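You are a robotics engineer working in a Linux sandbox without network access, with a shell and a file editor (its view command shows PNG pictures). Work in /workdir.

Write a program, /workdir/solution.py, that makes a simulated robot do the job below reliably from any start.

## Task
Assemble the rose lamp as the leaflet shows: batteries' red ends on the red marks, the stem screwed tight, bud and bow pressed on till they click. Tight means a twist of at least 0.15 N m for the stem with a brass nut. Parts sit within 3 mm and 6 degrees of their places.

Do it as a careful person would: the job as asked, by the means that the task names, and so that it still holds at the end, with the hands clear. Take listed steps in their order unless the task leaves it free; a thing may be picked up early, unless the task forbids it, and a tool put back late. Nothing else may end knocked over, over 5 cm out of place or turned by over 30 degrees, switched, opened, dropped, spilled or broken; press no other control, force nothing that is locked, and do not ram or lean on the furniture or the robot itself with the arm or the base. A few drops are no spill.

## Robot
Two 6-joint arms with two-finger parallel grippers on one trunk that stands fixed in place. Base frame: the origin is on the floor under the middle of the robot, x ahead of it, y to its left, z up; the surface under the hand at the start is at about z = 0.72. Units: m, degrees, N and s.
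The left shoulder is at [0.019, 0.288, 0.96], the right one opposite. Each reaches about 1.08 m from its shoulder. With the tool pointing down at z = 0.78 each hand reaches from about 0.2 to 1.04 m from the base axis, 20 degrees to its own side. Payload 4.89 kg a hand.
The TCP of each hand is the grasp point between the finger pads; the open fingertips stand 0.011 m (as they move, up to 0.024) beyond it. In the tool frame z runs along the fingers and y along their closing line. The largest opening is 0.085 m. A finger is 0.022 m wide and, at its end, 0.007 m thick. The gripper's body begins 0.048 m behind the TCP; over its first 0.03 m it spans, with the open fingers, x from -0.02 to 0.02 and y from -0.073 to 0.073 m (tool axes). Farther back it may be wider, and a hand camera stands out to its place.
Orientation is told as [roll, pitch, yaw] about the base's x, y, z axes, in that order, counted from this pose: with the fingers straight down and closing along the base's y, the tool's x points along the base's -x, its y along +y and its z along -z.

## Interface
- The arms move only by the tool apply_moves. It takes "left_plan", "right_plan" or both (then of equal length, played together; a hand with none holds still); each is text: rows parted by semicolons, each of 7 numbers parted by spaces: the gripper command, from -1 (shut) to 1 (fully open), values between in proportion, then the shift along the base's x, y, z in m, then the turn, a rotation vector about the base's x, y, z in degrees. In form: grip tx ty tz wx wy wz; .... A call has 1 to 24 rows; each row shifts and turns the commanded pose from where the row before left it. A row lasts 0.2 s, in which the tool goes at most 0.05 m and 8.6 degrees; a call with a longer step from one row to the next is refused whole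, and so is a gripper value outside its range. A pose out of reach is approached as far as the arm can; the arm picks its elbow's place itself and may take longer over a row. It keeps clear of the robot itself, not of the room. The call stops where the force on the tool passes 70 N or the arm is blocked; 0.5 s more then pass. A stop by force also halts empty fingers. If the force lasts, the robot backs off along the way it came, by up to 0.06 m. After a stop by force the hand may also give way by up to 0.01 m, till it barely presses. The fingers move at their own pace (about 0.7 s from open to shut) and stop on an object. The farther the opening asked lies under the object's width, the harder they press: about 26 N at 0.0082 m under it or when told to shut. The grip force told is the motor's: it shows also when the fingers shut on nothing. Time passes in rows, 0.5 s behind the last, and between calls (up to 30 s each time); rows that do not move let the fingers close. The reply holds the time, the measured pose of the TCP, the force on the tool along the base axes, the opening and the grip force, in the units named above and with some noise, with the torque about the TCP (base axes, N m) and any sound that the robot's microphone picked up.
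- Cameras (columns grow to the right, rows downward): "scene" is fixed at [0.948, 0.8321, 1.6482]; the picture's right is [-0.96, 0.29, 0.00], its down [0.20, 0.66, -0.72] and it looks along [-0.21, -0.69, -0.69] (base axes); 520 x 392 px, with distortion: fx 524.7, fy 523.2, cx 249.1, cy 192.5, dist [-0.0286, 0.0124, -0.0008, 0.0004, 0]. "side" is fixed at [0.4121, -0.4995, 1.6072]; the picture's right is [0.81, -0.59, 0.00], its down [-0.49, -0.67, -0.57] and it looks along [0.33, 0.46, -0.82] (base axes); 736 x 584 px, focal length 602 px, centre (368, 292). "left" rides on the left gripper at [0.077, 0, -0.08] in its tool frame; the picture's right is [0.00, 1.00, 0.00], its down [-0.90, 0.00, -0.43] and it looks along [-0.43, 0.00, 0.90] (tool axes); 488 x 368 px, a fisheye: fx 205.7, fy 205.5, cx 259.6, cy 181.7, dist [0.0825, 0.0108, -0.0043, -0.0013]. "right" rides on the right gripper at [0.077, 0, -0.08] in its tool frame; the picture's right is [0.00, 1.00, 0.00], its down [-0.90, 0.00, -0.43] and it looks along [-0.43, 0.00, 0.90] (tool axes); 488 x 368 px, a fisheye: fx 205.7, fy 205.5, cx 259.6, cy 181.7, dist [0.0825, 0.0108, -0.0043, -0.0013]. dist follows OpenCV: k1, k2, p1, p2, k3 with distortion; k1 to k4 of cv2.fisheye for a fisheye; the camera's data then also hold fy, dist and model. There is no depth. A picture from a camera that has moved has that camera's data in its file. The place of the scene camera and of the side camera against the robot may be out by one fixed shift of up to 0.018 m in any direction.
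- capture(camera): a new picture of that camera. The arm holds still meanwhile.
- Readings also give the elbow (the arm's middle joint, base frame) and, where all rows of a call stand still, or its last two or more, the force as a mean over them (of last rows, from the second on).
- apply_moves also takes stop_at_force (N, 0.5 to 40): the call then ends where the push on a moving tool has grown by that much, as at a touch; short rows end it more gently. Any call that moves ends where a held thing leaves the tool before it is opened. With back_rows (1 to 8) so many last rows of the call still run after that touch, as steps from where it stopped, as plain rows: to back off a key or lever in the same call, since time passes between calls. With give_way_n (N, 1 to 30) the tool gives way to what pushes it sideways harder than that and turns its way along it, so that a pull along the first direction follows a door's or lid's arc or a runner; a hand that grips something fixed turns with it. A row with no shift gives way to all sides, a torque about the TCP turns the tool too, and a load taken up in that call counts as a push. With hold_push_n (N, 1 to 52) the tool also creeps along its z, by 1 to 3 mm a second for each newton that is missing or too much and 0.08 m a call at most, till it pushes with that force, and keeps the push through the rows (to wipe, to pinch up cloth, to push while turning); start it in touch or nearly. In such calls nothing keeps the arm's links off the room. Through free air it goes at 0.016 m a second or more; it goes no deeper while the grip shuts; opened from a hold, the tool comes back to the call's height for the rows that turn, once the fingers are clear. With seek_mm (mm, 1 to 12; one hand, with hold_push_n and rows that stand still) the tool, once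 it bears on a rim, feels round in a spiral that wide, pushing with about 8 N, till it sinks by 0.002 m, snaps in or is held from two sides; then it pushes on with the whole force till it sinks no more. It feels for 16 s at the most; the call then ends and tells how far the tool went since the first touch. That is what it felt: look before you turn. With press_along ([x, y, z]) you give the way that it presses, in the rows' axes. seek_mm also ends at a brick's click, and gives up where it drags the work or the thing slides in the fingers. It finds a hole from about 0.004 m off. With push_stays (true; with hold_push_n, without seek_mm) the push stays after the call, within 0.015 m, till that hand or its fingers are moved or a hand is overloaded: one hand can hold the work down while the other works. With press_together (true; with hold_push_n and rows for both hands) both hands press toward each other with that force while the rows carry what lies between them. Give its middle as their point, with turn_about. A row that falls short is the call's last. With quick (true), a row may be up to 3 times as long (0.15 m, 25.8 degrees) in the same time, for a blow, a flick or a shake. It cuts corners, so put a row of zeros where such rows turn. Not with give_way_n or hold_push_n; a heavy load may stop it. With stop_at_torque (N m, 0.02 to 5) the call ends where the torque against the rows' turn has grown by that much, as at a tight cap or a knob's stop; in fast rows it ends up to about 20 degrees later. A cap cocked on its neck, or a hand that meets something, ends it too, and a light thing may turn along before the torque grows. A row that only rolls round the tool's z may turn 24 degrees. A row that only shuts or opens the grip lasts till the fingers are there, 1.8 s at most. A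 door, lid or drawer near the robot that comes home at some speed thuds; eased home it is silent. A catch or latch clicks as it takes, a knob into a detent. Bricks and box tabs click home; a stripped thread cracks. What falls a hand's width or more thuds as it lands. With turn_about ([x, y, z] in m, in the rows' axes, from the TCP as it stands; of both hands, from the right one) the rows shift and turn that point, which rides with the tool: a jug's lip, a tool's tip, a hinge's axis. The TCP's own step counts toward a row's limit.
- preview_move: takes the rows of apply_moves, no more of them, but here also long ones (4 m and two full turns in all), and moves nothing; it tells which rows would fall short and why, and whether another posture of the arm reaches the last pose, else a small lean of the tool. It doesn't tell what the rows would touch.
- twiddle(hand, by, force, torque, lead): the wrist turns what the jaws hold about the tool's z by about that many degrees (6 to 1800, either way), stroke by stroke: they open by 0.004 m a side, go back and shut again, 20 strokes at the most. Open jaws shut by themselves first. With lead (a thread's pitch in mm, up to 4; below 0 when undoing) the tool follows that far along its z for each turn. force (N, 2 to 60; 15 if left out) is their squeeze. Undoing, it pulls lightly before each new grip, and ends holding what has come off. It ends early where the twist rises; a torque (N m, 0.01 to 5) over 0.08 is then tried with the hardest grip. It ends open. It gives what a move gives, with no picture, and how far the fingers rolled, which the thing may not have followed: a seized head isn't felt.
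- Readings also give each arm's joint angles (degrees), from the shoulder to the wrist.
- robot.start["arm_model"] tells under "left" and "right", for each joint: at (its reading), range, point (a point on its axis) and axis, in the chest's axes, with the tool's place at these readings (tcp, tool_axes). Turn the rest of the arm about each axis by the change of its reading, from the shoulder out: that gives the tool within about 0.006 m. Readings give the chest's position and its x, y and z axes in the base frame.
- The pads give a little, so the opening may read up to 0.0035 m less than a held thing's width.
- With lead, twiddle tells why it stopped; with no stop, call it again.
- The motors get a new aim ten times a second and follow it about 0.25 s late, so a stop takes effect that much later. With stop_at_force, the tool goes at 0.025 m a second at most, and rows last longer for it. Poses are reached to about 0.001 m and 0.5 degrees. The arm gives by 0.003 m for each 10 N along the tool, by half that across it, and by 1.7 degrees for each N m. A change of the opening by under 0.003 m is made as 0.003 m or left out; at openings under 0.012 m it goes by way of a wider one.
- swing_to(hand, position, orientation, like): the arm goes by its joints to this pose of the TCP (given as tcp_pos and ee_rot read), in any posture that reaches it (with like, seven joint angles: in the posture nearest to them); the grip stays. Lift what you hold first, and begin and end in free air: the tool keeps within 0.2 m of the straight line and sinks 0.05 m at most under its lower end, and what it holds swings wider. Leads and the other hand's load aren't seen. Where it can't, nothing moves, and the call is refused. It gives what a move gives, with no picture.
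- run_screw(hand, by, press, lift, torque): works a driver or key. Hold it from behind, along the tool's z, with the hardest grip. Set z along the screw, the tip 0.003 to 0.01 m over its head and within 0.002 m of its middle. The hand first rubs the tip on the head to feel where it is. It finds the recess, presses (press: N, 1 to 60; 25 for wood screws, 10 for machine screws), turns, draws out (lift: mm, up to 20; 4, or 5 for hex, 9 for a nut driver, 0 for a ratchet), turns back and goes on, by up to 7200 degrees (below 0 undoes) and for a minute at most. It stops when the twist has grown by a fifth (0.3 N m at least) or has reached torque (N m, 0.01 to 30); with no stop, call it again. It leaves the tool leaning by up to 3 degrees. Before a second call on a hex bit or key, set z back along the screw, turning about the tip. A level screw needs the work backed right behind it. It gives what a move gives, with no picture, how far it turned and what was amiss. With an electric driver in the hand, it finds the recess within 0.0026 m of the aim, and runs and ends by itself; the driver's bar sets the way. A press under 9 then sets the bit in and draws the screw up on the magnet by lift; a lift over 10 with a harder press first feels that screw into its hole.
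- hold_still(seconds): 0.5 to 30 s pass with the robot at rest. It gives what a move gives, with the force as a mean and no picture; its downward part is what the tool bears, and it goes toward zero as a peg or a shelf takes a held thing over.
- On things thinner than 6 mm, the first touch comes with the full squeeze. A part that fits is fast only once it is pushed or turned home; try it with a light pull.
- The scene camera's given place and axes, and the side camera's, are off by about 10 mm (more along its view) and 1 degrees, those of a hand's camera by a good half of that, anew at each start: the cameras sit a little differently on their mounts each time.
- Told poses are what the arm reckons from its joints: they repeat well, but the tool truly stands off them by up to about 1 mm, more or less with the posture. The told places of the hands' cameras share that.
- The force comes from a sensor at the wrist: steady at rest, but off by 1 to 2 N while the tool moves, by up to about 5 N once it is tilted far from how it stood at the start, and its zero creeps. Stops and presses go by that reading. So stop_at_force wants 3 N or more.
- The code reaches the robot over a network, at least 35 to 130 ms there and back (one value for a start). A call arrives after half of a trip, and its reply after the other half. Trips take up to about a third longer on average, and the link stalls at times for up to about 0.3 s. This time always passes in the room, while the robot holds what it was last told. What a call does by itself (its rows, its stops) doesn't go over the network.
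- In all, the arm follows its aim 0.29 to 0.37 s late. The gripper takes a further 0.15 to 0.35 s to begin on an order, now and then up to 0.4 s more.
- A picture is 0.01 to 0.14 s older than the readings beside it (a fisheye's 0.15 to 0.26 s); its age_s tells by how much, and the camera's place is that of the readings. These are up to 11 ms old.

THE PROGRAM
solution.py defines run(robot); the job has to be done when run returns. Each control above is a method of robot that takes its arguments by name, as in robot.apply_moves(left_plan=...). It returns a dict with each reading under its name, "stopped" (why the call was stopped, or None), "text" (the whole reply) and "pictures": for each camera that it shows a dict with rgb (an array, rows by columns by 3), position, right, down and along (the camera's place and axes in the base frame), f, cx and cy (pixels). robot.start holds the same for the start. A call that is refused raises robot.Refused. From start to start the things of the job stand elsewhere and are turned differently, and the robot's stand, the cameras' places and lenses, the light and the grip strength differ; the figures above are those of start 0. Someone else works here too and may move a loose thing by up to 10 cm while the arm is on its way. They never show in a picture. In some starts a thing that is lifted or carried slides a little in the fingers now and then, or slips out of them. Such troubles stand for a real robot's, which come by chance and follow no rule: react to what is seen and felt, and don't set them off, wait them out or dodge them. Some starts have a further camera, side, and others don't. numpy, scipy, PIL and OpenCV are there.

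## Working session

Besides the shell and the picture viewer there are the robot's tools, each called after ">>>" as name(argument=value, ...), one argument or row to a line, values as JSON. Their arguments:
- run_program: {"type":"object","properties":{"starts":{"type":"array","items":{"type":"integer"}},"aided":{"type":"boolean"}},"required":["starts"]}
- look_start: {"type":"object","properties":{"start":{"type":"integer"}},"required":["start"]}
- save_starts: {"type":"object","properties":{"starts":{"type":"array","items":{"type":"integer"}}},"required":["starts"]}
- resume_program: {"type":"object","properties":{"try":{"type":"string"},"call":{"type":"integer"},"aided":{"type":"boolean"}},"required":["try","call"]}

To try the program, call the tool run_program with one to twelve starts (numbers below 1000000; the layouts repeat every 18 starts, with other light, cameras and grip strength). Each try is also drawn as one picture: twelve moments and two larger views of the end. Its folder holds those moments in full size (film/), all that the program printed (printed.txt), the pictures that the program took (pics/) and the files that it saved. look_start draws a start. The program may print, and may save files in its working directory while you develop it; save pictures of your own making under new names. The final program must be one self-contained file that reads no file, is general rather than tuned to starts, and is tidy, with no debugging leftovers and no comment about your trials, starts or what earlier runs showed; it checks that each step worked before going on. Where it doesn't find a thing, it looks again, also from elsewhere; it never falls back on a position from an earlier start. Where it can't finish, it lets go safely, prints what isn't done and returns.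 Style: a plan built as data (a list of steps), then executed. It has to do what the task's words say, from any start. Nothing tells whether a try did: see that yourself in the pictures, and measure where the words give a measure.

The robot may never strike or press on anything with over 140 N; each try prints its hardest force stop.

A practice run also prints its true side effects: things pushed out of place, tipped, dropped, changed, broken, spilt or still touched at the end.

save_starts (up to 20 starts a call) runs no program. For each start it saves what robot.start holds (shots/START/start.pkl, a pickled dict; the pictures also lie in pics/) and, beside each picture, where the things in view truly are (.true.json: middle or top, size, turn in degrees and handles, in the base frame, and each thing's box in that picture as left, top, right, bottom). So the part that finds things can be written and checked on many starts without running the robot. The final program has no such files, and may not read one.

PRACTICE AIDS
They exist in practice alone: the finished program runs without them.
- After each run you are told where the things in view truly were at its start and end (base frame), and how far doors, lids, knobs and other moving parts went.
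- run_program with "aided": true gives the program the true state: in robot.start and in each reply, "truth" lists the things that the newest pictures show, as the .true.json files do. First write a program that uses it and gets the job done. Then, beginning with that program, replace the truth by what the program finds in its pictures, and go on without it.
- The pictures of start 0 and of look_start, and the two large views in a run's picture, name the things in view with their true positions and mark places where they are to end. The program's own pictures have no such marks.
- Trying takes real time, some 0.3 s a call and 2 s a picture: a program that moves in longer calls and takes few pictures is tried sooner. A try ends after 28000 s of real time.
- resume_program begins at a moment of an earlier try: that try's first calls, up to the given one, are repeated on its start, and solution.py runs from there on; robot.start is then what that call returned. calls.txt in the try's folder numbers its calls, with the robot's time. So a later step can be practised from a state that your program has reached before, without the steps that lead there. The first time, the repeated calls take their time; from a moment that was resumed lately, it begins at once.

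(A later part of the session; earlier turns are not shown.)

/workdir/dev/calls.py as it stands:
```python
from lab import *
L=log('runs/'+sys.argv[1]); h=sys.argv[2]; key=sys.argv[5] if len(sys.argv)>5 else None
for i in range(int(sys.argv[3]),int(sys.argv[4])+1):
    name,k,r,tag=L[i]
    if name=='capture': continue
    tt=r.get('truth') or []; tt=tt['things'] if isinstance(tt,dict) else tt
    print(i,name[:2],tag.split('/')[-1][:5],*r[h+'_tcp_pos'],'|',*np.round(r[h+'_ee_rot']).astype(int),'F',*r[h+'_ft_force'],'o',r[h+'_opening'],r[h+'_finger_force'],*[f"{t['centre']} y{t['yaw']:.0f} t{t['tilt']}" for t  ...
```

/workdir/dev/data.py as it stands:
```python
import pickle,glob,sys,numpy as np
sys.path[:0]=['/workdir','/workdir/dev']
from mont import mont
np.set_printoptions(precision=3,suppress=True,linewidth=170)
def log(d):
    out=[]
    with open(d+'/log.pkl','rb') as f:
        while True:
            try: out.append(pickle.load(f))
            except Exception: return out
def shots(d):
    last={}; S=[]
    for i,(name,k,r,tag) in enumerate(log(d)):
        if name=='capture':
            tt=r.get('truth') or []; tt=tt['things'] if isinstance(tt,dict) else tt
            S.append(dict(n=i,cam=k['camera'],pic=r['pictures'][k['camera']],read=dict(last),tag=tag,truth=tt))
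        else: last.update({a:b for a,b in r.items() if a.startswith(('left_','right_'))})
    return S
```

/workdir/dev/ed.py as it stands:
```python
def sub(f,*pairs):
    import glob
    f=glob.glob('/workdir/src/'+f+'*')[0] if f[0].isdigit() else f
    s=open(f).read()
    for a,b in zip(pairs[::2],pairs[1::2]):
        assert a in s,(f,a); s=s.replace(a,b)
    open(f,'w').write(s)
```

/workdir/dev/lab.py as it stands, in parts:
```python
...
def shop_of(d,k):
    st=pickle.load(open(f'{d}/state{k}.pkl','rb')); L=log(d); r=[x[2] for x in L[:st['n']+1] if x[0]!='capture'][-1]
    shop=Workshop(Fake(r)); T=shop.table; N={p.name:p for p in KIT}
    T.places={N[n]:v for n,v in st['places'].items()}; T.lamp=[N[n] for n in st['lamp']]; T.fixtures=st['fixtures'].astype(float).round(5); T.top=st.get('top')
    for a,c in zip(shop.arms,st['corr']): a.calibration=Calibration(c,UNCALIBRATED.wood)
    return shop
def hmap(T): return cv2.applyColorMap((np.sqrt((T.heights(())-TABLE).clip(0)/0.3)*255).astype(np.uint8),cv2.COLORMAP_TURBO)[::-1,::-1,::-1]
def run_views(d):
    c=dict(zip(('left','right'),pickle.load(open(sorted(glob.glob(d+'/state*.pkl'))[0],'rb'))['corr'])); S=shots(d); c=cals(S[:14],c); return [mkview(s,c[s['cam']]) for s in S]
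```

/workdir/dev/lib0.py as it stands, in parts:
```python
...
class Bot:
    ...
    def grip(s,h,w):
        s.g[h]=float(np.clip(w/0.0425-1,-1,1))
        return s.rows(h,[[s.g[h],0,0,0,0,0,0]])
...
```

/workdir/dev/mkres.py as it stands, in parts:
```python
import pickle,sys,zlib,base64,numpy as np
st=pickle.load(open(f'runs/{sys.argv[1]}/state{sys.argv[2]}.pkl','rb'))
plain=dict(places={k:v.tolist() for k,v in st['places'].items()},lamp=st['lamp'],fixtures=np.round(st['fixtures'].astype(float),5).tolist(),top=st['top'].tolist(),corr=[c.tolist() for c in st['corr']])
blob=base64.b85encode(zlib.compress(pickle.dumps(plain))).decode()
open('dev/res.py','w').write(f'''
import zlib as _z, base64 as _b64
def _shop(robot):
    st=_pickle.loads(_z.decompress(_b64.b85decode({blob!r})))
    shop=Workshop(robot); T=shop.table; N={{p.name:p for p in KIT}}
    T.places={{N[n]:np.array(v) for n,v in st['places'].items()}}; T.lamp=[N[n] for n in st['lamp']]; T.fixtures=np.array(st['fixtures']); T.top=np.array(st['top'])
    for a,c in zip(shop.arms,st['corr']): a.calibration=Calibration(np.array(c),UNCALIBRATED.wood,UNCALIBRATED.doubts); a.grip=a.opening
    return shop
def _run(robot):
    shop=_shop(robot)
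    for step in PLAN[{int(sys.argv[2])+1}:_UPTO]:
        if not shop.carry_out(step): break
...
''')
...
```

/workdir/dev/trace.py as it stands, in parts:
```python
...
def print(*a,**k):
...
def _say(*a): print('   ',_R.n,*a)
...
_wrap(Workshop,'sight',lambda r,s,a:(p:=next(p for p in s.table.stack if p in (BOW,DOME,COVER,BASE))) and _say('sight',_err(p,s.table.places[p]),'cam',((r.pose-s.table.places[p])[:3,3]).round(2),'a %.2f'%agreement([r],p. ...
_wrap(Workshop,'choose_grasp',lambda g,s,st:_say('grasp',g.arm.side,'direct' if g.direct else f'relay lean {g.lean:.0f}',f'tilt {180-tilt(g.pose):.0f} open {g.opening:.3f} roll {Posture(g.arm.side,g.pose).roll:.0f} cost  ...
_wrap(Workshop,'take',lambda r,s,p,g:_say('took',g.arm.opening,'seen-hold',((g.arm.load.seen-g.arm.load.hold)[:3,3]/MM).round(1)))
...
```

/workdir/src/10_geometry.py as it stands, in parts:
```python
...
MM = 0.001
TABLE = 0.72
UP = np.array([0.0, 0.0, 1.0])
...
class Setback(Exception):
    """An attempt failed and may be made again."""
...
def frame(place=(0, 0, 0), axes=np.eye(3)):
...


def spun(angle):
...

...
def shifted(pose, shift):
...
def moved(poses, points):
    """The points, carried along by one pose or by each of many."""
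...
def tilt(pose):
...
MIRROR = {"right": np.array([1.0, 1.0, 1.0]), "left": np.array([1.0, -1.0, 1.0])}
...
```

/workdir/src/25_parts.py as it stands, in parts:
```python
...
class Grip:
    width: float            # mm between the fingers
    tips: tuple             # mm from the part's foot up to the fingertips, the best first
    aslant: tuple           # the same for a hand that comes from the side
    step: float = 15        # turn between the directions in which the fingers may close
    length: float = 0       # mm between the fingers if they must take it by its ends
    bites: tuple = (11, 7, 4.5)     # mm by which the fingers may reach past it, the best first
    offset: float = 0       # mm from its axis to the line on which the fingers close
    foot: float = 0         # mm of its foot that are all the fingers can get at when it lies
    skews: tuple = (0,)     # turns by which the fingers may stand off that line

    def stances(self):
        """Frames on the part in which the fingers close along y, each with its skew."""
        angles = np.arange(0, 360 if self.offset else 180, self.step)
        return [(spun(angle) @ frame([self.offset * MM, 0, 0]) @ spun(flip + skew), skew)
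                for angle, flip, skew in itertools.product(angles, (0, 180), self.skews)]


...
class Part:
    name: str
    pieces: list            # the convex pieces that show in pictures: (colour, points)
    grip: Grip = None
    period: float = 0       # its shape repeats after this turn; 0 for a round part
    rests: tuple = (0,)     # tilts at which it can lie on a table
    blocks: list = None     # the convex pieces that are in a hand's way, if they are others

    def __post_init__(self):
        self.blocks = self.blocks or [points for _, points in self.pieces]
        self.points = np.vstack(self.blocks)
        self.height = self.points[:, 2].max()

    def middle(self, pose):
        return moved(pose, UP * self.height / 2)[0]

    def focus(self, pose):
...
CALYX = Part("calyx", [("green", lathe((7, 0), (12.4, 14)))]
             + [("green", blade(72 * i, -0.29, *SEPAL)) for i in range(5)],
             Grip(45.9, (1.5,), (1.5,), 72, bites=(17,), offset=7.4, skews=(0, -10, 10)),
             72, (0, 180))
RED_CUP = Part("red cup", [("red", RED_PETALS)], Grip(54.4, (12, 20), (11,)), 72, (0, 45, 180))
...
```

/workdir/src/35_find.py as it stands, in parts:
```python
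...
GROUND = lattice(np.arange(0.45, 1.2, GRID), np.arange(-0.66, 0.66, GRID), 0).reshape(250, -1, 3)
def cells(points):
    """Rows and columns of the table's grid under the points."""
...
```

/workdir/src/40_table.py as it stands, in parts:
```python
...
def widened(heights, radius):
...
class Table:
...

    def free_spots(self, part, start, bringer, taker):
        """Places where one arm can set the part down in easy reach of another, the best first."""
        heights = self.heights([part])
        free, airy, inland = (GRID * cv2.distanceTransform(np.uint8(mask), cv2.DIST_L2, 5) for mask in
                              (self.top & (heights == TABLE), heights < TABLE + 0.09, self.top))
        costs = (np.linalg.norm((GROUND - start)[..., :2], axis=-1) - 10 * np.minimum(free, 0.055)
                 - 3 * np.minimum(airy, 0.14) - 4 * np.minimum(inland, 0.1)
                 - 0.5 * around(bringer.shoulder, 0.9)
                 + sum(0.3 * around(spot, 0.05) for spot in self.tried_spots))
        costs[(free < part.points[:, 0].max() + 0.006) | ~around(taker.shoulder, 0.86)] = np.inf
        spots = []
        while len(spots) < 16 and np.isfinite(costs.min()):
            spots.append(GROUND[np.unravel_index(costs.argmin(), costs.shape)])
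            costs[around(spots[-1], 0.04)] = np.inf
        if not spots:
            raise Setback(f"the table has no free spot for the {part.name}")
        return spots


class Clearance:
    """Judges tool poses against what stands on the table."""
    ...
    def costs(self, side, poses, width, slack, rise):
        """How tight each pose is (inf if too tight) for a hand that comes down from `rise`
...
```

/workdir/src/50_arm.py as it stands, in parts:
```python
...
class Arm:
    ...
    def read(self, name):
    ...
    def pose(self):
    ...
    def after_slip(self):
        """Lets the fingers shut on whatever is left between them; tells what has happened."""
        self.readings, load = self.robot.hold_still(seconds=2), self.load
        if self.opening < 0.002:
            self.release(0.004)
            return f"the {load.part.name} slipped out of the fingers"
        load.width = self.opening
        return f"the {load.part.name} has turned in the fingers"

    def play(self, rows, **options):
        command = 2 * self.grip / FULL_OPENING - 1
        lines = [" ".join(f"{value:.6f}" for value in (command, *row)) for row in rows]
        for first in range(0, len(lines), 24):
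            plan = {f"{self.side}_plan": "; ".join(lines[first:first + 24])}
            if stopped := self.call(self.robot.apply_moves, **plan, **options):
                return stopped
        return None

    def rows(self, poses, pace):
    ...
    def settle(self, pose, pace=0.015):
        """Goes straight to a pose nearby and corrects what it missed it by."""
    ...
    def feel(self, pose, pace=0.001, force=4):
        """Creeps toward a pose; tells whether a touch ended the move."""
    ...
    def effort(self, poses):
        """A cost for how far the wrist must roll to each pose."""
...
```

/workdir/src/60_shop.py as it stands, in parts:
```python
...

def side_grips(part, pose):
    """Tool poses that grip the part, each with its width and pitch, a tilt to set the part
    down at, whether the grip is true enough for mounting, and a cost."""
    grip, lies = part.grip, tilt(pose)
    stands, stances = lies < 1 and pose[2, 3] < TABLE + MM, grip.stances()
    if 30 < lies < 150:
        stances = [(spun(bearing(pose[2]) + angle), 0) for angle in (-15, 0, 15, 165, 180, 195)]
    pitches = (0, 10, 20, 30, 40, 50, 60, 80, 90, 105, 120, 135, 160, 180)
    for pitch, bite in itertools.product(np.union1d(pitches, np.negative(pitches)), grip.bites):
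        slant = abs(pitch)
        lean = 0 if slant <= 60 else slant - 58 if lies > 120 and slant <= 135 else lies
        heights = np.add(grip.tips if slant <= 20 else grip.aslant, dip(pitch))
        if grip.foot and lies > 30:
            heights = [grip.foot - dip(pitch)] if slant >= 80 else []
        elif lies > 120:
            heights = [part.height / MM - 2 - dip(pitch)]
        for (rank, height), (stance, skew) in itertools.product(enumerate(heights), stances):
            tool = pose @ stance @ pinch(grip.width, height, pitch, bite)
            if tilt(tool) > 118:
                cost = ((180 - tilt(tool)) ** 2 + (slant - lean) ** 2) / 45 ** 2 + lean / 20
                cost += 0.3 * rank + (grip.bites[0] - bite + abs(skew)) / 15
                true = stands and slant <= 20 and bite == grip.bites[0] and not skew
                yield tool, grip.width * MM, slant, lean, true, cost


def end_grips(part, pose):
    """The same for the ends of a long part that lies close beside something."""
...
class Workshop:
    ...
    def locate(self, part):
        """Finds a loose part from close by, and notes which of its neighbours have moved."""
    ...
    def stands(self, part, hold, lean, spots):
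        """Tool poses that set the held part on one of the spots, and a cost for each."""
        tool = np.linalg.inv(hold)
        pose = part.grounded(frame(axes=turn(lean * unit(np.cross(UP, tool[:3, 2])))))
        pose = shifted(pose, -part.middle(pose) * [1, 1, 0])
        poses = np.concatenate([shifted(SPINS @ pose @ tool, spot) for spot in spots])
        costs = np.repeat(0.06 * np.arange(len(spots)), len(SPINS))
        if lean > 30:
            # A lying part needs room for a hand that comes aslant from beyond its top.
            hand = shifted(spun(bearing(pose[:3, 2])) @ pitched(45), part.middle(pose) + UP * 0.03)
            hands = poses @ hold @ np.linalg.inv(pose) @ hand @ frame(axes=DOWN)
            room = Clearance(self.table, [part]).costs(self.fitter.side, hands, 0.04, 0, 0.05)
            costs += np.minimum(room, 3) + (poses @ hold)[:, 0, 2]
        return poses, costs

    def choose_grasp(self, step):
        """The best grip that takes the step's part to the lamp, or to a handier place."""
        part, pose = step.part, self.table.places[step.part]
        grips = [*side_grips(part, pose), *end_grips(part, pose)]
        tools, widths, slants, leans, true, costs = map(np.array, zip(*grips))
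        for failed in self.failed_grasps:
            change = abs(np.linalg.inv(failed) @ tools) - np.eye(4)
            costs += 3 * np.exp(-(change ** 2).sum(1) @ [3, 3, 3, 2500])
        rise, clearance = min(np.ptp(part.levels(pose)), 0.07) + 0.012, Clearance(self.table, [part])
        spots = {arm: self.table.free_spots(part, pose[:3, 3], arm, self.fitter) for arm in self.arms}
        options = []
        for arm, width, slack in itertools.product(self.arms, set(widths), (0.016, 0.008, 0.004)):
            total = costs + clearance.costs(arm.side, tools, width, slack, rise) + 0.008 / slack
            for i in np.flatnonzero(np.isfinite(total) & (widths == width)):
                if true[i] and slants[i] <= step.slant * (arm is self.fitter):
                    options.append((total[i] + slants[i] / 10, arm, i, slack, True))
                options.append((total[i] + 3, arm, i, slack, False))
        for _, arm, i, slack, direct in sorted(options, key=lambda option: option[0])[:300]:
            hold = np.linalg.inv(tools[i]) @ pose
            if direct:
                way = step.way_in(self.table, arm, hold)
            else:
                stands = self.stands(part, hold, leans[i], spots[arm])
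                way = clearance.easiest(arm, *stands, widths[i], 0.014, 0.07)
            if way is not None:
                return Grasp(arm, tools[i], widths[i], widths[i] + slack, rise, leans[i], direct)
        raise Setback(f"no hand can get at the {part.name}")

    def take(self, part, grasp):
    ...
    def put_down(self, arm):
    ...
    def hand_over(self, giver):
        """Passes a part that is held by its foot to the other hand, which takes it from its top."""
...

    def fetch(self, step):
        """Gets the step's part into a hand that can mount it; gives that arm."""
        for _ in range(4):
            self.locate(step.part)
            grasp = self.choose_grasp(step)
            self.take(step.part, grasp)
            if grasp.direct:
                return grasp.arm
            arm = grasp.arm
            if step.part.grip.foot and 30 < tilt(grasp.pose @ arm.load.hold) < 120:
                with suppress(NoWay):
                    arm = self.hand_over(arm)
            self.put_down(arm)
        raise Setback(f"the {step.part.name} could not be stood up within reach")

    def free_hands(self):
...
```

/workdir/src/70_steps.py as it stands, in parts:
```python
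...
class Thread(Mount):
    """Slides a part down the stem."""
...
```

```bash
cd /workdir; cat > dev/x.py <<'E'
_UPTO=8
class _G3(Grip):
    def stances(s): return [(spun(a)@frame([2.25*MM,0,0])@spun(90+f),0) for a in range(0,360,72) for f in (0,180)]
CALYX.grip=_G3(43.6,(1.5,),(1.5,),72,bites=(11,))
_ins=Thread.insert; _count=[0]
def _T(arm):
    t=arm.readings['truth']; t=t['things'] if isinstance(t,dict) else t
    return [(x['centre'],x['tilt'],x['yaw']) for x in t if 'calyx' in x['name']]
def _bad(self,arm,pose):
    _count[0]+=1
    if _count[0]>3: return _ins(self,arm,pose)
    off=[arm.pose[:3,0],arm.pose[:3,1],-arm.pose[:3,1]][_count[0]-1]
    arm.settle(shifted(arm.pose,off*0.0062))
    arm.feel(shifted(arm.pose,-UP*0.02))
    for i in range(7):
        arm.play([[0,0,-0.001,0,0,0]]*(2+i//2))
        _say('push',arm.pose[2,3],arm.read('ft_force'),arm.opening,_T(arm))
    raise Setback('scenario: pushed')
Thread.insert=_bad
E
./mk dev/res.py dev/x.py
```

```text
(no output)
```

>>> resume_program(
  try="045_start51",
  call=555,
  aided=true,
)

```text
start 51: the program ran to its end; ended at 1477 s after 136 calls; force stops 0; side effects: none; picture: runs/049_start51/film.png
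truly, at the start (base frame, m): round lamp base middle [0.745, -0.16, 0.745], turned -89.0 degrees; white battery with a red end middle [0.578, -0.247, 0.727], turned 68.0 degrees; white battery with a red end middle [0.844, -0.15, 0.727], turned 124.0 degrees; moss green cover middle [0.852, -0.349, 0.729], turned 8.0 degrees; sleeve with two leaves middle [0.711, 0.016, 0.747], turned -68.0 degrees; pale green calyx middle [0.617, 0.055, 0.728], turned 45.0 degrees; wide red petal cup middle [0.837, 0.198, 0.737], turned 19.0 degrees; narrow pink petal cup middle [0.613, 0.175, 0.739], turned 101.0 degrees; clear dome middle [0.652, -0.397, 0.813], turned -128.0 degrees; stem with a brass nut middle [0.908, 0.219, 0.729], turned 95.0 degrees; cream light bud middle [0.668, -0.096, 0.729], turned 10.0 degrees; purple rosette bow middle [0.685, -0.276, 0.732], turned -84.0 degrees; gold grooved post middle [0.735, 0.255, 0.812], turned -180.0 degrees; yellow posy middle [0.68, 0.255, 0.754], turned -90.0 degrees; gold grooved post middle [0.735, 0.335, 0.812], turned -180.0 degrees; white name card middle [0.62, 0.295, 0.745], turned -90.0 degrees
truly, at the end (base frame, m): round lamp base middle [0.746, -0.156, 0.745], turned -108.0 degrees; moss green cover middle [0.746, -0.155, 0.752], turned 4.0 degrees; sleeve with two leaves middle [0.746, -0.155, 0.791], turned -112.0 degrees; pale green calyx middle [0.649, -0.132, 0.728], turned 29.0 degrees; wide red petal cup middle [0.837, 0.198, 0.737], turned 19.0 degrees; narrow pink petal cup middle [0.613, 0.175, 0.739], turned 101.0 degrees; clear dome middle [0.652, -0.397, 0.813], turned -128.0 degrees; stem with a brass nut middle [0.746, -0.156, 0.803], turned -30.0 degrees; cream light bud middle [0.655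, -0.095, 0.729], turned -1.0 degrees; purple rosette bow middle [0.685, -0.276, 0.732], turned -84.0 degrees; yellow posy middle [0.68, 0.255, 0.754], turned -90.0 degrees; gold grooved post middle [0.735, 0.255, 0.812], turned -180.0 degrees; rose lamp leaflet middle [0.984, -0.06, 0.853], turned -90.0 degrees; pink flower crown middle [0.62, 0.5, 0.751], turned -90.0 degrees; white name card middle [0.62, 0.295, 0.745], turned -90.0 degrees; yellow posy middle [0.68, 0.335, 0.754], turned -90.0 degrees
Setback at 'slide the calyx on': the calyx has turned in the fingers.
Setback at 'slide the calyx on': no hand can get at the calyx.
Setback at 'slide the calyx on': no hand can get at the calyx.
Setback at 'slide the calyx on': no hand can get at the calyx.
Setback at 'slide the calyx on': no hand can get at the calyx.
Setback at 'slide the calyx on': no hand can get at the calyx.
Setback at 'slide the calyx on': no hand can get at the calyx.
Setback at 'slide the calyx on': no hand can get at the calyx.
Setback at 'slide the calyx on': no hand can get at the calyx.
Setback at 'slide the calyx on': no hand can get at the calyx.
```

```bash
cd /workdir; grep -v "sight\| put \|feel False" runs/049_start51/trace.txt | cut -c1-150
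```

```text
    9 locate calyx [0.617  0.0541 0.7275] tilt 0 | err [-0.  -0.9 -0.5] true tilt 0
    9 grasp right direct tilt 0 open 0.060 roll 4 cost 0.00
    24 took 0.0436 seen-hold [-0.4  0.4 -0. ]
          held calyx [ 0.8216 -0.1482  0.9209] tilt 0 | err [-1.4 -0.2 -0.1] true tilt 0
    37 feel True [-0.3 -0.1  7.1] [ 0.6 -0.1  1.4]
    38 push 0.869 [-0.4 -0.3  5.2] 0.0436 [([0.74, -0.158, 0.853], 0, 31.0)]
    39 push 0.869 [-1.4 -0.7  9. ] 0.0436 [([0.74, -0.158, 0.853], 0, 31.0)]
    40 push 0.8677 [-4.4 -0.9 12.5] 0.0436 [([0.739, -0.158, 0.853], 5, 31.0)]
    41 push 0.865 [-6.6 -0.3 12.5] 0.0432 [([0.738, -0.158, 0.852], 16, 33.0)]
  >> 42 1340.2 ['stopped in row 4 (right hand): the held thing left the tool; the commanded pose is now the measured one']
Setback at 'slide the calyx on': the calyx has turned in the fingers.
    44 feel True [  0.   0. 135.] [0.7 0.4 0.3]
    64 locate calyx [ 0.6479 -0.1329  0.7275] tilt 0 | err [-1.1 -0.9 -0.5] true tilt 0
Setback at 'slide the calyx on': no hand can get at the calyx.
    73 locate calyx [ 0.6477 -0.133   0.7275] tilt 0 | err [-1.3 -1.  -0.5] true tilt 0
Setback at 'slide the calyx on': no hand can get at the calyx.
    82 locate calyx [ 0.6479 -0.1328  0.7275] tilt 0 | err [-1.1 -0.8 -0.5] true tilt 0
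Setback at 'slide the calyx on': no hand can get at the calyx.
    91 locate calyx [ 0.6478 -0.1328  0.7275] tilt 0 | err [-1.2 -0.8 -0.5] true tilt 0
Setback at 'slide the calyx on': no hand can get at the calyx.
    100 locate calyx [ 0.6478 -0.1328  0.7275] tilt 0 | err [-1.2 -0.8 -0.5] true tilt 0
Setback at 'slide the calyx on': no hand can get at the calyx.
    109 locate calyx [ 0.6479 -0.1329  0.7275] tilt 0 | err [-1.1 -0.9 -0.5] true tilt 0
Setback at 'slide the calyx on': no hand can get at the calyx.
    118 locate calyx [ 0.6478 -0.1328  0.7275] tilt 0 | err [-1.2 -0.8 -0.5] true tilt 0
Setback at 'slide the calyx on': no hand can get at the calyx.
    127 locate calyx [ 0.6478 -0.133   0.7275] tilt 0 | err [-1.2 -1.  -0.5] true tilt 0
Setback at 'slide the calyx on': no hand can get at the calyx.
    136 locate calyx [ 0.6478 -0.1328  0.7275] tilt 0 | err [-1.2 -0.8 -0.5] true tilt 0
Setback at 'slide the calyx on': no hand can get at the calyx.
    136 == t 1476.4 real 220 cpu 17
```

```bash
cd /workdir; cat > dev/e25.py <<'E'
from lab import *
class _G3(Grip):
    def stances(s): return [(spun(a)@frame([2.25*MM,0,0])@spun(90+f),0) for a in range(0,360,72) for f in (0,180)]
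shop=shop_of('runs/049_start51',7); T=shop.table
for g in (CALYX.grip,_G3(43.6,(1.5,),(1.5,),72,bites=(11,))):
    CALYX.grip=g
    G=list(side_grips(CALYX,T.places[CALYX])); tools=np.array([x[0] for x in G]); C=Clearance(T,[CALYX])
    for side in MIRROR: print(side,np.sort(C.costs(side,tools,g.width*MM,0.004,0.026))[:8])
im=hmap(T); c=cells(T.places[CALYX][:3,3]); r,k=250-1-c[0],im.shape[1]-1-c[1]
V=run_views('runs/049_start51')
a=cv2.resize(np.ascontiguousarray(im[r-50:r+50,k-50:k+50]),(368,368),interpolation=0)
cv2.imwrite('v/a.png',np.hstack([a,V[-2].rgb])[...,::-1])
print((T.fixtures[c[0]-12:c[0]+13:2,c[1]-12:c[1]+13:2]-TABLE)*1000)
E
./py dev/e25.py
```

```text
right [inf inf inf inf inf inf inf inf]
left [11.297    inf    inf    inf    inf    inf    inf    inf]
right [inf inf inf inf inf inf inf inf]
left [inf inf inf inf inf inf inf inf]
[[16. 16. 16. 16. 16. 16. 16. 16. 16. 16. 16. 16. 16.]
 [16. 16. 16. 16. 16. 16. 16. 16. 16. 16. 16. 16. 16.]
 [16. 16. 16. 16. 16. 16. 16. 16. 16. 16. 16. 16. 16.]
 [16. 16. 16. 16. 16. 16. 16. 16. 16. 16. 16. 16. 16.]
 [16. 16. 16. 16. 16. 16. 16. 16. 16. 16. 16. 16. 16.]
 [ 0.  0.  0.  0.  0.  0.  0.  0.  0.  0.  0.  0.  0.]
 [ 0.  0.  0.  0.  0.  0.  0.  0.  0.  0.  0.  0.  0.]
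 [ 0.  0.  0.  0.  0.  0.  0.  0.  0.  0.  0.  0.  0.]
 [ 0.  0.  0.  0.  0.  0.  0.  0.  0.  0.  0.  0.  0.]
 [ 0.  0.  0.  0.  0.  0.  0.  0.  0.  0.  0.  0.  0.]
 [ 0.  0.  0.  0.  0.  0.  0.  0.  0.  0.  0.  0.  0.]
 [ 0.  0.  0.  0.  0.  0.  0.  0.  0.  0.  0.  0.  0.]
 [ 0.  0.  0.  0.  0.  0.  0.  0.  0.  0.  0.  0.  0.]]
```

View /workdir/v/a.png

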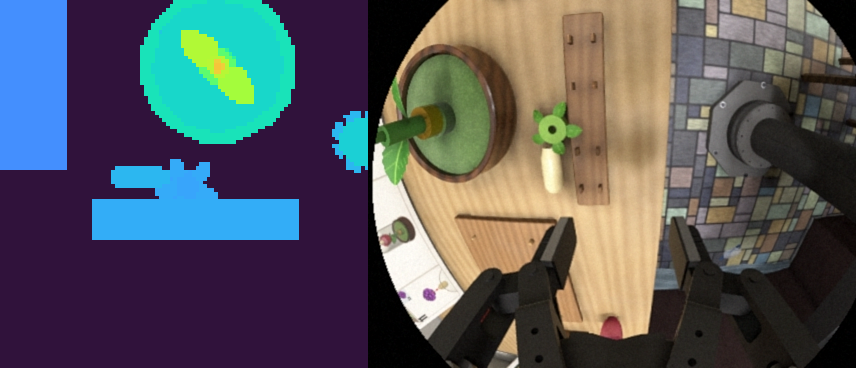

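```bash
cd /workdir; ./py - <<'E'
from ed import sub
sub('25','''    offset: float = 0       # mm from its axis to the line on which the fingers close
''','''    offset: float = 0       # mm from its axis to the middle between the fingers
    heading: float = 0      # turn of the fingers there
    slant: float = 20       # a hand that leans by more than this comes from the side
''',
'''turns by which the fingers may stand off that line''','''turns by which the fingers may stand off their heading''',
'''        angles = np.arange(0, 360 if self.offset else 180, self.step)
        return [(spun(angle) @ frame([self.offset * MM, 0, 0]) @ spun(flip + skew), skew)
''','''        angles = np.arange(0, 360 if self.offset else 180, self.step)
        middle = frame([self.offset * MM, 0, 0]) @ spun(self.heading)
        return [(spun(angle) @ middle @ spun(flip + skew), skew)
''',
'''if they are others
''','''if they are others
    spare: Grip = None      # a second grip, only for carrying
''',
'''             Grip(45.9, (1.5,), (1.5,), 72, bites=(17,), offset=7.4, skews=(0, -10, 10)),
             72, (0, 180))''','''             Grip(43.6, (1.5,), (), 72, bites=(11,), offset=2.25, heading=90, slant=10), 72, (0, 180),
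             spare=Grip(45.9, (1.5,), (1.5,), 72, bites=(17,), offset=7.4, skews=(0, -10, 10)))''')
sub('60','''def side_grips(part, pose):''','''def side_grips(part, pose, grip):''',
'''    grip, lies = part.grip, tilt(pose)
''','''    lies = tilt(pose)
''',
'''grip.tips if slant <= 20 else''','''grip.tips if slant <= grip.slant else''',
'''        elif lies > 120:
''','''        elif grip.aslant and lies > 120:
''',
'''                true = stands and slant <= 20 and bite == grip.bites[0] and not skew
''','''                true = stands and grip is part.grip and bite == grip.bites[0] and not skew
''',
'''    def choose_grasp(self, step):
        """The best grip that takes the step's part to the lamp, or to a handier place."""
        part, pose = step.part, self.table.places[step.part]
        grips = [*side_grips(part, pose), *end_grips(part, pose)]
''','''    def choose_grasp(self, part, step=None):
        """The best grasp that takes the part to the step's seat or to a handier place, or None."""
        pose = self.table.places[part]
        grips = [*side_grips(part, pose, part.grip), *end_grips(part, pose)]
        grips += side_grips(part, pose, part.spare) if part.spare else []
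''',
'''                if true[i] and slants[i]''','''                if step and true[i] and slants[i]''',
'''        raise Setback(f"no hand can get at the {part.name}")
''','''        return None
''',
'''    def fetch(self, step):
        """Gets the step's part into a hand that can mount it; gives that arm."""
        for _ in range(4):
            self.locate(step.part)
            grasp = self.choose_grasp(step)
            self.take(step.part, grasp)
            if grasp.direct:
                return grasp.arm
            arm = grasp.arm
            if step.part.grip.foot and 30 < tilt(grasp.pose @ arm.load.hold) < 120:
                with suppress(NoWay):
                    arm = self.hand_over(arm)
            self.put_down(arm)
        raise Setback(f"the {step.part.name} could not be stood up within reach")
''','''    def make_room(self, part):
        """Moves a loose neighbour out of the part's way; tells whether it did."""
        for other in self.table.neighbours(part):
            self.locate(other)
            if grasp := self.choose_grasp(other):
                self.table.tried_spots.append(self.table.places[other][:3, 3])
                self.take(other, grasp)
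                self.put_down(grasp.arm)
                return True
        return False

    def fetch(self, step):
        """Gets the step's part into a hand that can mount it; gives that arm."""
        part = step.part
        for _ in range(4):
            self.locate(part)
            grasp = self.choose_grasp(part, step)
            if (not grasp or len(self.failed_grasps) > 2) and self.make_room(part):
                self.failed_grasps.clear()
                continue
            if not grasp:
                raise Setback(f"no hand can get at the {part.name}")
            self.take(part, grasp)
            arm = grasp.arm
            if grasp.direct:
                return arm
            if part.grip.foot and 30 < tilt(grasp.pose @ arm.load.hold) < 120:
                with suppress(NoWay):
                    arm = self.hand_over(arm)
            self.put_down(arm)
        raise Setback(f"the {part.name} could not be stood up within reach")
''')
sub('40','''    def free_spots(self''','''    def neighbours(self, part):
        """The loose parts that stand close to this one for their height, the closest first."""
        middle, gaps = part.middle(self.places[part]), {}
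        for other, pose in self.places.items():
            if other not in (part, *self.lamp):
                away = moved(pose, other.points) - middle
                gaps[other] = (np.hypot(*away[:, :2].T) - away[:, 2] / 2).min()
        return [other for other in sorted(gaps, key=gaps.get) if gaps[other] < 0.045]

    def free_spots(self''')
sub('50','''        load.width = self.opening
''','''        load.width, load.hold = self.opening, shifted(load.hold, UP * 0.008)
''')
sub('/workdir/dev/trace.py','''lambda g,s,st:_say(''','''lambda g,s,part,st=None:g and _say(''','[st.part]).costs','[part]).costs')
E
grep -n "choose_grasp\|side_grips" dev/*.py | cut -c1-100; cat > dev/x.py <<'E'
_UPTO=8
E
./py dev/mkres.py 049_start51 7; sed -i 's/PLAN\[8:/PLAN[7:/' dev/res.py; ./mk dev/res.py dev/x.py; tail -2 runs/049_start51/calls.txt
```

```text
dev/e25.py:7:    G=list(side_grips(CALYX,T.places[CALYX])); tools=np.array([x[0] for x in G]); C=Cle
dev/t_plan.py:20:            g=shop.choose_grasp(st); c=Clearance(T,[st.part]).costs(g.arm.side,g.po
dev/t_relay.py:5:        g=shop.choose_grasp(st); c=Clearance(T,[st.part]).costs(g.arm.side,g.pose[N
dev/trace.py:52:_wrap(Workshop,'choose_grasp',lambda g,s,part,st=None:g and _say('grasp',g.arm.side,
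call 136
690 1476.4 s hold_still
691 1476.5 s capture
```

>>> resume_program(
  try="049_start51",
  call=691,
  aided=true,
)

```text
start 51: the program ran to its end; ended at 2077 s after 339 calls; force stops 0; side effects: rl calyx on the floor; picture: runs/050_start51/film.png
truly, at the start (base frame, m): round lamp base middle [0.745, -0.16, 0.745], turned -89.0 degrees; white battery with a red end middle [0.578, -0.247, 0.727], turned 68.0 degrees; white battery with a red end middle [0.844, -0.15, 0.727], turned 124.0 degrees; moss green cover middle [0.852, -0.349, 0.729], turned 8.0 degrees; sleeve with two leaves middle [0.711, 0.016, 0.747], turned -68.0 degrees; pale green calyx middle [0.617, 0.055, 0.728], turned 45.0 degrees; wide red petal cup middle [0.837, 0.198, 0.737], turned 19.0 degrees; narrow pink petal cup middle [0.613, 0.175, 0.739], turned 101.0 degrees; clear dome middle [0.652, -0.397, 0.813], turned -128.0 degrees; stem with a brass nut middle [0.908, 0.219, 0.729], turned 95.0 degrees; cream light bud middle [0.668, -0.096, 0.729], turned 10.0 degrees; purple rosette bow middle [0.685, -0.276, 0.732], turned -84.0 degrees; gold grooved post middle [0.735, 0.255, 0.812], turned -180.0 degrees; yellow posy middle [0.68, 0.255, 0.754], turned -90.0 degrees; gold grooved post middle [0.735, 0.335, 0.812], turned -180.0 degrees; white name card middle [0.62, 0.295, 0.745], turned -90.0 degrees
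truly, at the end (base frame, m): round lamp base middle [0.746, -0.156, 0.745], turned -108.0 degrees; moss green cover middle [0.746, -0.156, 0.752], turned 4.0 degrees; sleeve with two leaves middle [0.746, -0.156, 0.791], turned -125.0 degrees; pale green calyx middle [0.779, -0.151, 0.008], turned 24.0 degrees; wide red petal cup middle [0.837, 0.198, 0.737], turned 19.0 degrees; narrow pink petal cup middle [0.613, 0.175, 0.739], turned 101.0 degrees; clear dome middle [0.652, -0.397, 0.813], turned -128.0 degrees; stem with a brass nut middle [0.746, -0.156, 0.803], turned -29.0 degrees; cream light bud middle [0.608, -0.005, 0.742], turned 53.0 degrees; purple rosette bow middle [0.685, -0.276, 0.732], turned -84.0 degrees; gold grooved post middle [0.735, 0.255, 0.812], turned -180.0 degrees; pink flower crown middle [0.62, 0.5, 0.751], turned -90.0 degrees; yellow posy middle [0.68, 0.255, 0.754], turned -90.0 degrees; gold grooved post middle [0.735, 0.335, 0.812], turned -180.0 degrees; white name card middle [0.62, 0.295, 0.745], turned -90.0 degrees; yellow posy middle [0.68, 0.335, 0.754], turned -90.0 degrees
Setback at 'slide the calyx on': the fingers did not close well on the calyx.
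Setback at 'slide the calyx on': the fingers did not close well on the calyx.
Setback at 'slide the calyx on': the fingers did not close well on the calyx.
Setback at 'slide the calyx on': the fingers did not close well on the calyx.
Setback at 'slide the calyx on': the fingers did not close well on the calyx.
Setback at 'slide the calyx on': the calyx has moved.
Setback at 'slide the calyx on': the calyx slipped out of the fingers.
Setback at 'slide the calyx on': the calyx was not found.
Setback at 'slide the calyx on': the calyx was not found.
Setback at 'slide the calyx on': the calyx was not found.
```

```bash
cd /workdir; grep -v "sight\|feel False" runs/050_start51/trace.txt | cut -c1-150
```

```text
    18 locate calyx [ 0.6401 -0.1101  0.7347] tilt 141 | err [ 1.1 -1.1 -0.3] true tilt 141
    18 grasp right relay lean 77 tilt 6 open 0.062 roll 14 cost 11.10
Setback at 'slide the calyx on': the fingers did not close well on the calyx.
    38 locate calyx [ 0.6428 -0.1152  0.7338] tilt 146 | err [ 0.8 -1.2 -0.2] true tilt 147
    38 grasp right relay lean 77 tilt 15 open 0.062 roll -4 cost 11.10
Setback at 'slide the calyx on': the fingers did not close well on the calyx.
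    59 locate calyx [ 0.6428 -0.1146  0.7339] tilt 146 | err [ 0.8 -1.6 -0.1] true tilt 147
    59 grasp right relay lean 77 tilt 11 open 0.062 roll 19 cost 3.10
Setback at 'slide the calyx on': the fingers did not close well on the calyx.
    79 locate calyx [ 0.6428 -0.1192  0.7336] tilt 148 | err [ 0.8 -1.2 -0.4] true tilt 148
    79 grasp right relay lean 77 tilt 13 open 0.062 roll 18 cost 3.10
    88 locate bud [ 0.6768 -0.0932  0.7289] tilt 91 | err [ 0.8 -0.2 -0.1] true tilt 90
    88 grasp left relay lean 0 tilt 41 open 0.034 roll 48 cost 0.62
    103 took 0.018 seen-hold [-2.3  0.   2. ]
    112 feel True [ 0.  -0.8  8.3] [ 0.5 -1.7 -1.4]
    114 put [ 0.604 -0.022  0.822] tilt 50
    126 locate calyx [ 0.6427 -0.1191  0.7336] tilt 148 | err [ 0.7 -1.1 -0.4] true tilt 148
    126 grasp right relay lean 77 tilt 13 open 0.062 roll 18 cost 3.10
Setback at 'slide the calyx on': the fingers did not close well on the calyx.
    146 locate calyx [ 0.64   -0.122   0.7348] tilt 150 | err [ 1.  -1.  -1.2] true tilt 150
    146 grasp left relay lean 77 tilt 17 open 0.062 roll 6 cost 11.10
Setback at 'slide the calyx on': the fingers did not close well on the calyx.
    173 locate calyx [ 0.6447 -0.1242  0.7307] tilt 168 | err [ 1.7 -1.2 -0.3] true tilt 168
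    173 grasp right relay lean 62 tilt 48 open 0.062 roll 15 cost 11.10
Setback at 'slide the calyx on': the calyx has moved.
    190 locate calyx [ 0.6446 -0.1242  0.7308] tilt 167 | err [ 1.6 -1.2 -0.2] true tilt 168
    190 grasp right relay lean 77 tilt 33 open 0.062 roll 16 cost 11.10
    202 took 0.046 seen-hold [-4.7 -0.2  3. ]
  >> 206 1846.5 ['heard: thud', 'stopped in row 8 (right hand): the held thing left the tool; the commanded pose is now the measured one']
  >> 207 1849.0 ['heard: thud']
Setback at 'slide the calyx on': the calyx slipped out of the fingers.
Setback at 'slide the calyx on': the calyx was not found.
    278 survey missing ['calyx']
Setback at 'slide the calyx on': the calyx was not found.
    339 survey missing ['calyx']
Setback at 'slide the calyx on': the calyx was not found.
    339 == t 2077.1 real 529 cpu 60
```

```bash
cd /workdir; ./py dev/calls.py 050_start51 right 196 208 calyx; ./py dev/calls.py 050_start51 right 64 70 calyx; cat > dev/e26.py <<'E'
from lab import *
shop=shop_of('runs/050_start51',7); T=shop.table
print(GROUND[T.top][:,0].min(),GROUND[T.top][:,0].max(),GROUND[T.top][:,1].min(),GROUND[T.top][:,1].max())
V={v.s['n']:v for v in run_views('runs/050_start51')}
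ns=[min(V,key=lambda n:abs(n-k)) for k in (56,187,201)]
cv2.imwrite('v/a.png',np.hstack([cv2.resize(V[n].rgb[60:300,140:380],(420,420),interpolation=cv2.INTER_CUBIC) for n in ns])[...,::-1])
E
./py dev/e26.py
```

```text
196 ho take 0.635 -0.1246 0.7832 | 4 -33 -1 F 0.0 -1.1 0.4 o 0.0616 0.0 [0.643, -0.123, 0.731] y109 t168
198 ap feel 0.6352 -0.1267 0.7504 | 4 -32 -1 F -0.2 -1.1 0.5 o 0.0616 0.0 [0.643, -0.123, 0.731] y109 t168
199 ap take 0.6352 -0.1268 0.7503 | 4 -32 -1 F 0.3 -0.5 1.0 o 0.046 28.0 [0.644, -0.124, 0.731] y110 t168
200 ho take 0.6352 -0.1268 0.7503 | 4 -32 -1 F 0.3 -0.6 1.1 o 0.046 27.6 [0.644, -0.124, 0.731] y110 t168
202 ap take 0.6354 -0.1269 0.7703 | 4 -32 -1 F 0.3 -0.6 -0.1 o 0.046 28.3 [0.644, -0.124, 0.751] y110 t168
203 ap put_d 0.6829 0.0798 0.8394 | 0 0 15 F 0.9 -0.4 0.8 o 0.046 27.4 [0.68, 0.081, 0.818] y119 t136
204 ho put_d 0.6829 0.0798 0.8393 | 0 0 15 F 0.7 -0.4 0.7 o 0.046 27.9 [0.68, 0.081, 0.818] y119 t136
206 ap put_d 0.653 0.0659 0.8226 | 10 31 3 F 0.0 1.2 0.5 o 0.0 21.4 [0.443, 0.006, 0.03] y-158 t108
207 ho put_d 0.6528 0.0661 0.8226 | 10 31 3 F -0.2 1.3 0.8 o 0.0 21.6 [0.779, -0.151, 0.008] y24 t0
208 ap put_d 0.6528 0.0661 0.8227 | 10 31 3 F -0.4 1.5 0.8 o 0.0472 0.1 [0.779, -0.151, 0.008] y24 t0
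64 ap take 0.648 -0.1142 0.79 | 0 -11 -2 F 0.2 0.2 0.7 o 0.0616 0.0 [0.642, -0.113, 0.734] y89 t147
65 ho take 0.648 -0.1142 0.79 | 0 -11 -2 F 0.2 0.0 0.8 o 0.0616 0.1 [0.642, -0.113, 0.734] y89 t147
67 ap feel 0.6481 -0.1141 0.7532 | 0 -11 -3 F 0.3 -0.6 1.0 o 0.0616 0.2 [0.642, -0.113, 0.734] y89 t147
68 ap take 0.6481 -0.1141 0.7533 | 0 -11 -3 F 0.3 -0.7 1.4 o 0.036 27.7 [0.642, -0.118, 0.735] y86 t151
69 ap take 0.648 -0.1142 0.7528 | 0 -11 -3 F 0.7 -0.4 0.6 o 0.0624 0.1 [0.642, -0.118, 0.734] y89 t148
70 ap take 0.648 -0.1144 0.7915 | 0 -11 -3 F 0.5 0.1 0.0 o 0.0624 0.1 [0.642, -0.118, 0.734] y89 t148
0.5490000000000002 1.0890000000000006 -0.47999999999999987 0.657000000000001
numpy/_core/fromnumeric.py:3860: RuntimeWarning: Mean of empty slice.
  return _methods._mean(a, axis=axis, dtype=dtype,
numpy/_core/_methods.py:144: RuntimeWarning: invalid value encountered in scalar divide
  ret = ret.dtype.type(ret / rcount)
```

View /workdir/v/a.png

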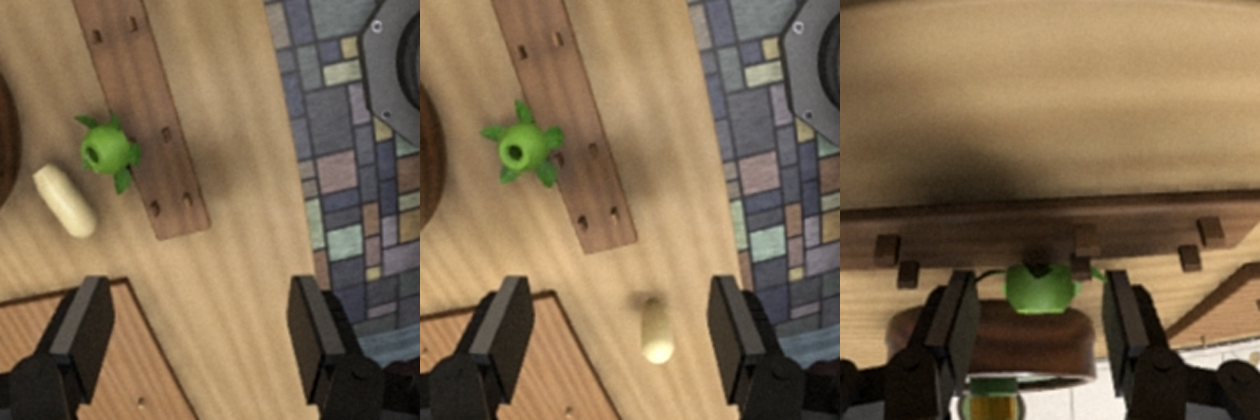

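```bash
cd /workdir; ./py - <<'E'
from ed import sub
sub('60','''                cost += 0.3 * rank + (grip.bites[0] - bite + abs(skew)) / 15
''','''                cost += 0.3 * rank + (grip.bites[0] - bite + abs(skew)) / 15 + 3 * (grip is part.spare)
''',
'''        costs += arm.effort(poses) - tilt(poses) / 25
''','''        costs += arm.effort(poses) - tilt(poses) / 25
        if arm.load:
            costs += widened(~self.table.top, 0.07)[tuple(cells(poses[:, :3, 3]).T)]
''')
sub('50','''        load.width, load.hold =''','''        # A part that has turned may stand farther out of the fingers.
        load.width, load.hold =''')
E
./mk; awk 'length>110' src/*.py | wc -l;  awk 'length>100' src/*.py | wc -l
```

```text
1
24
```

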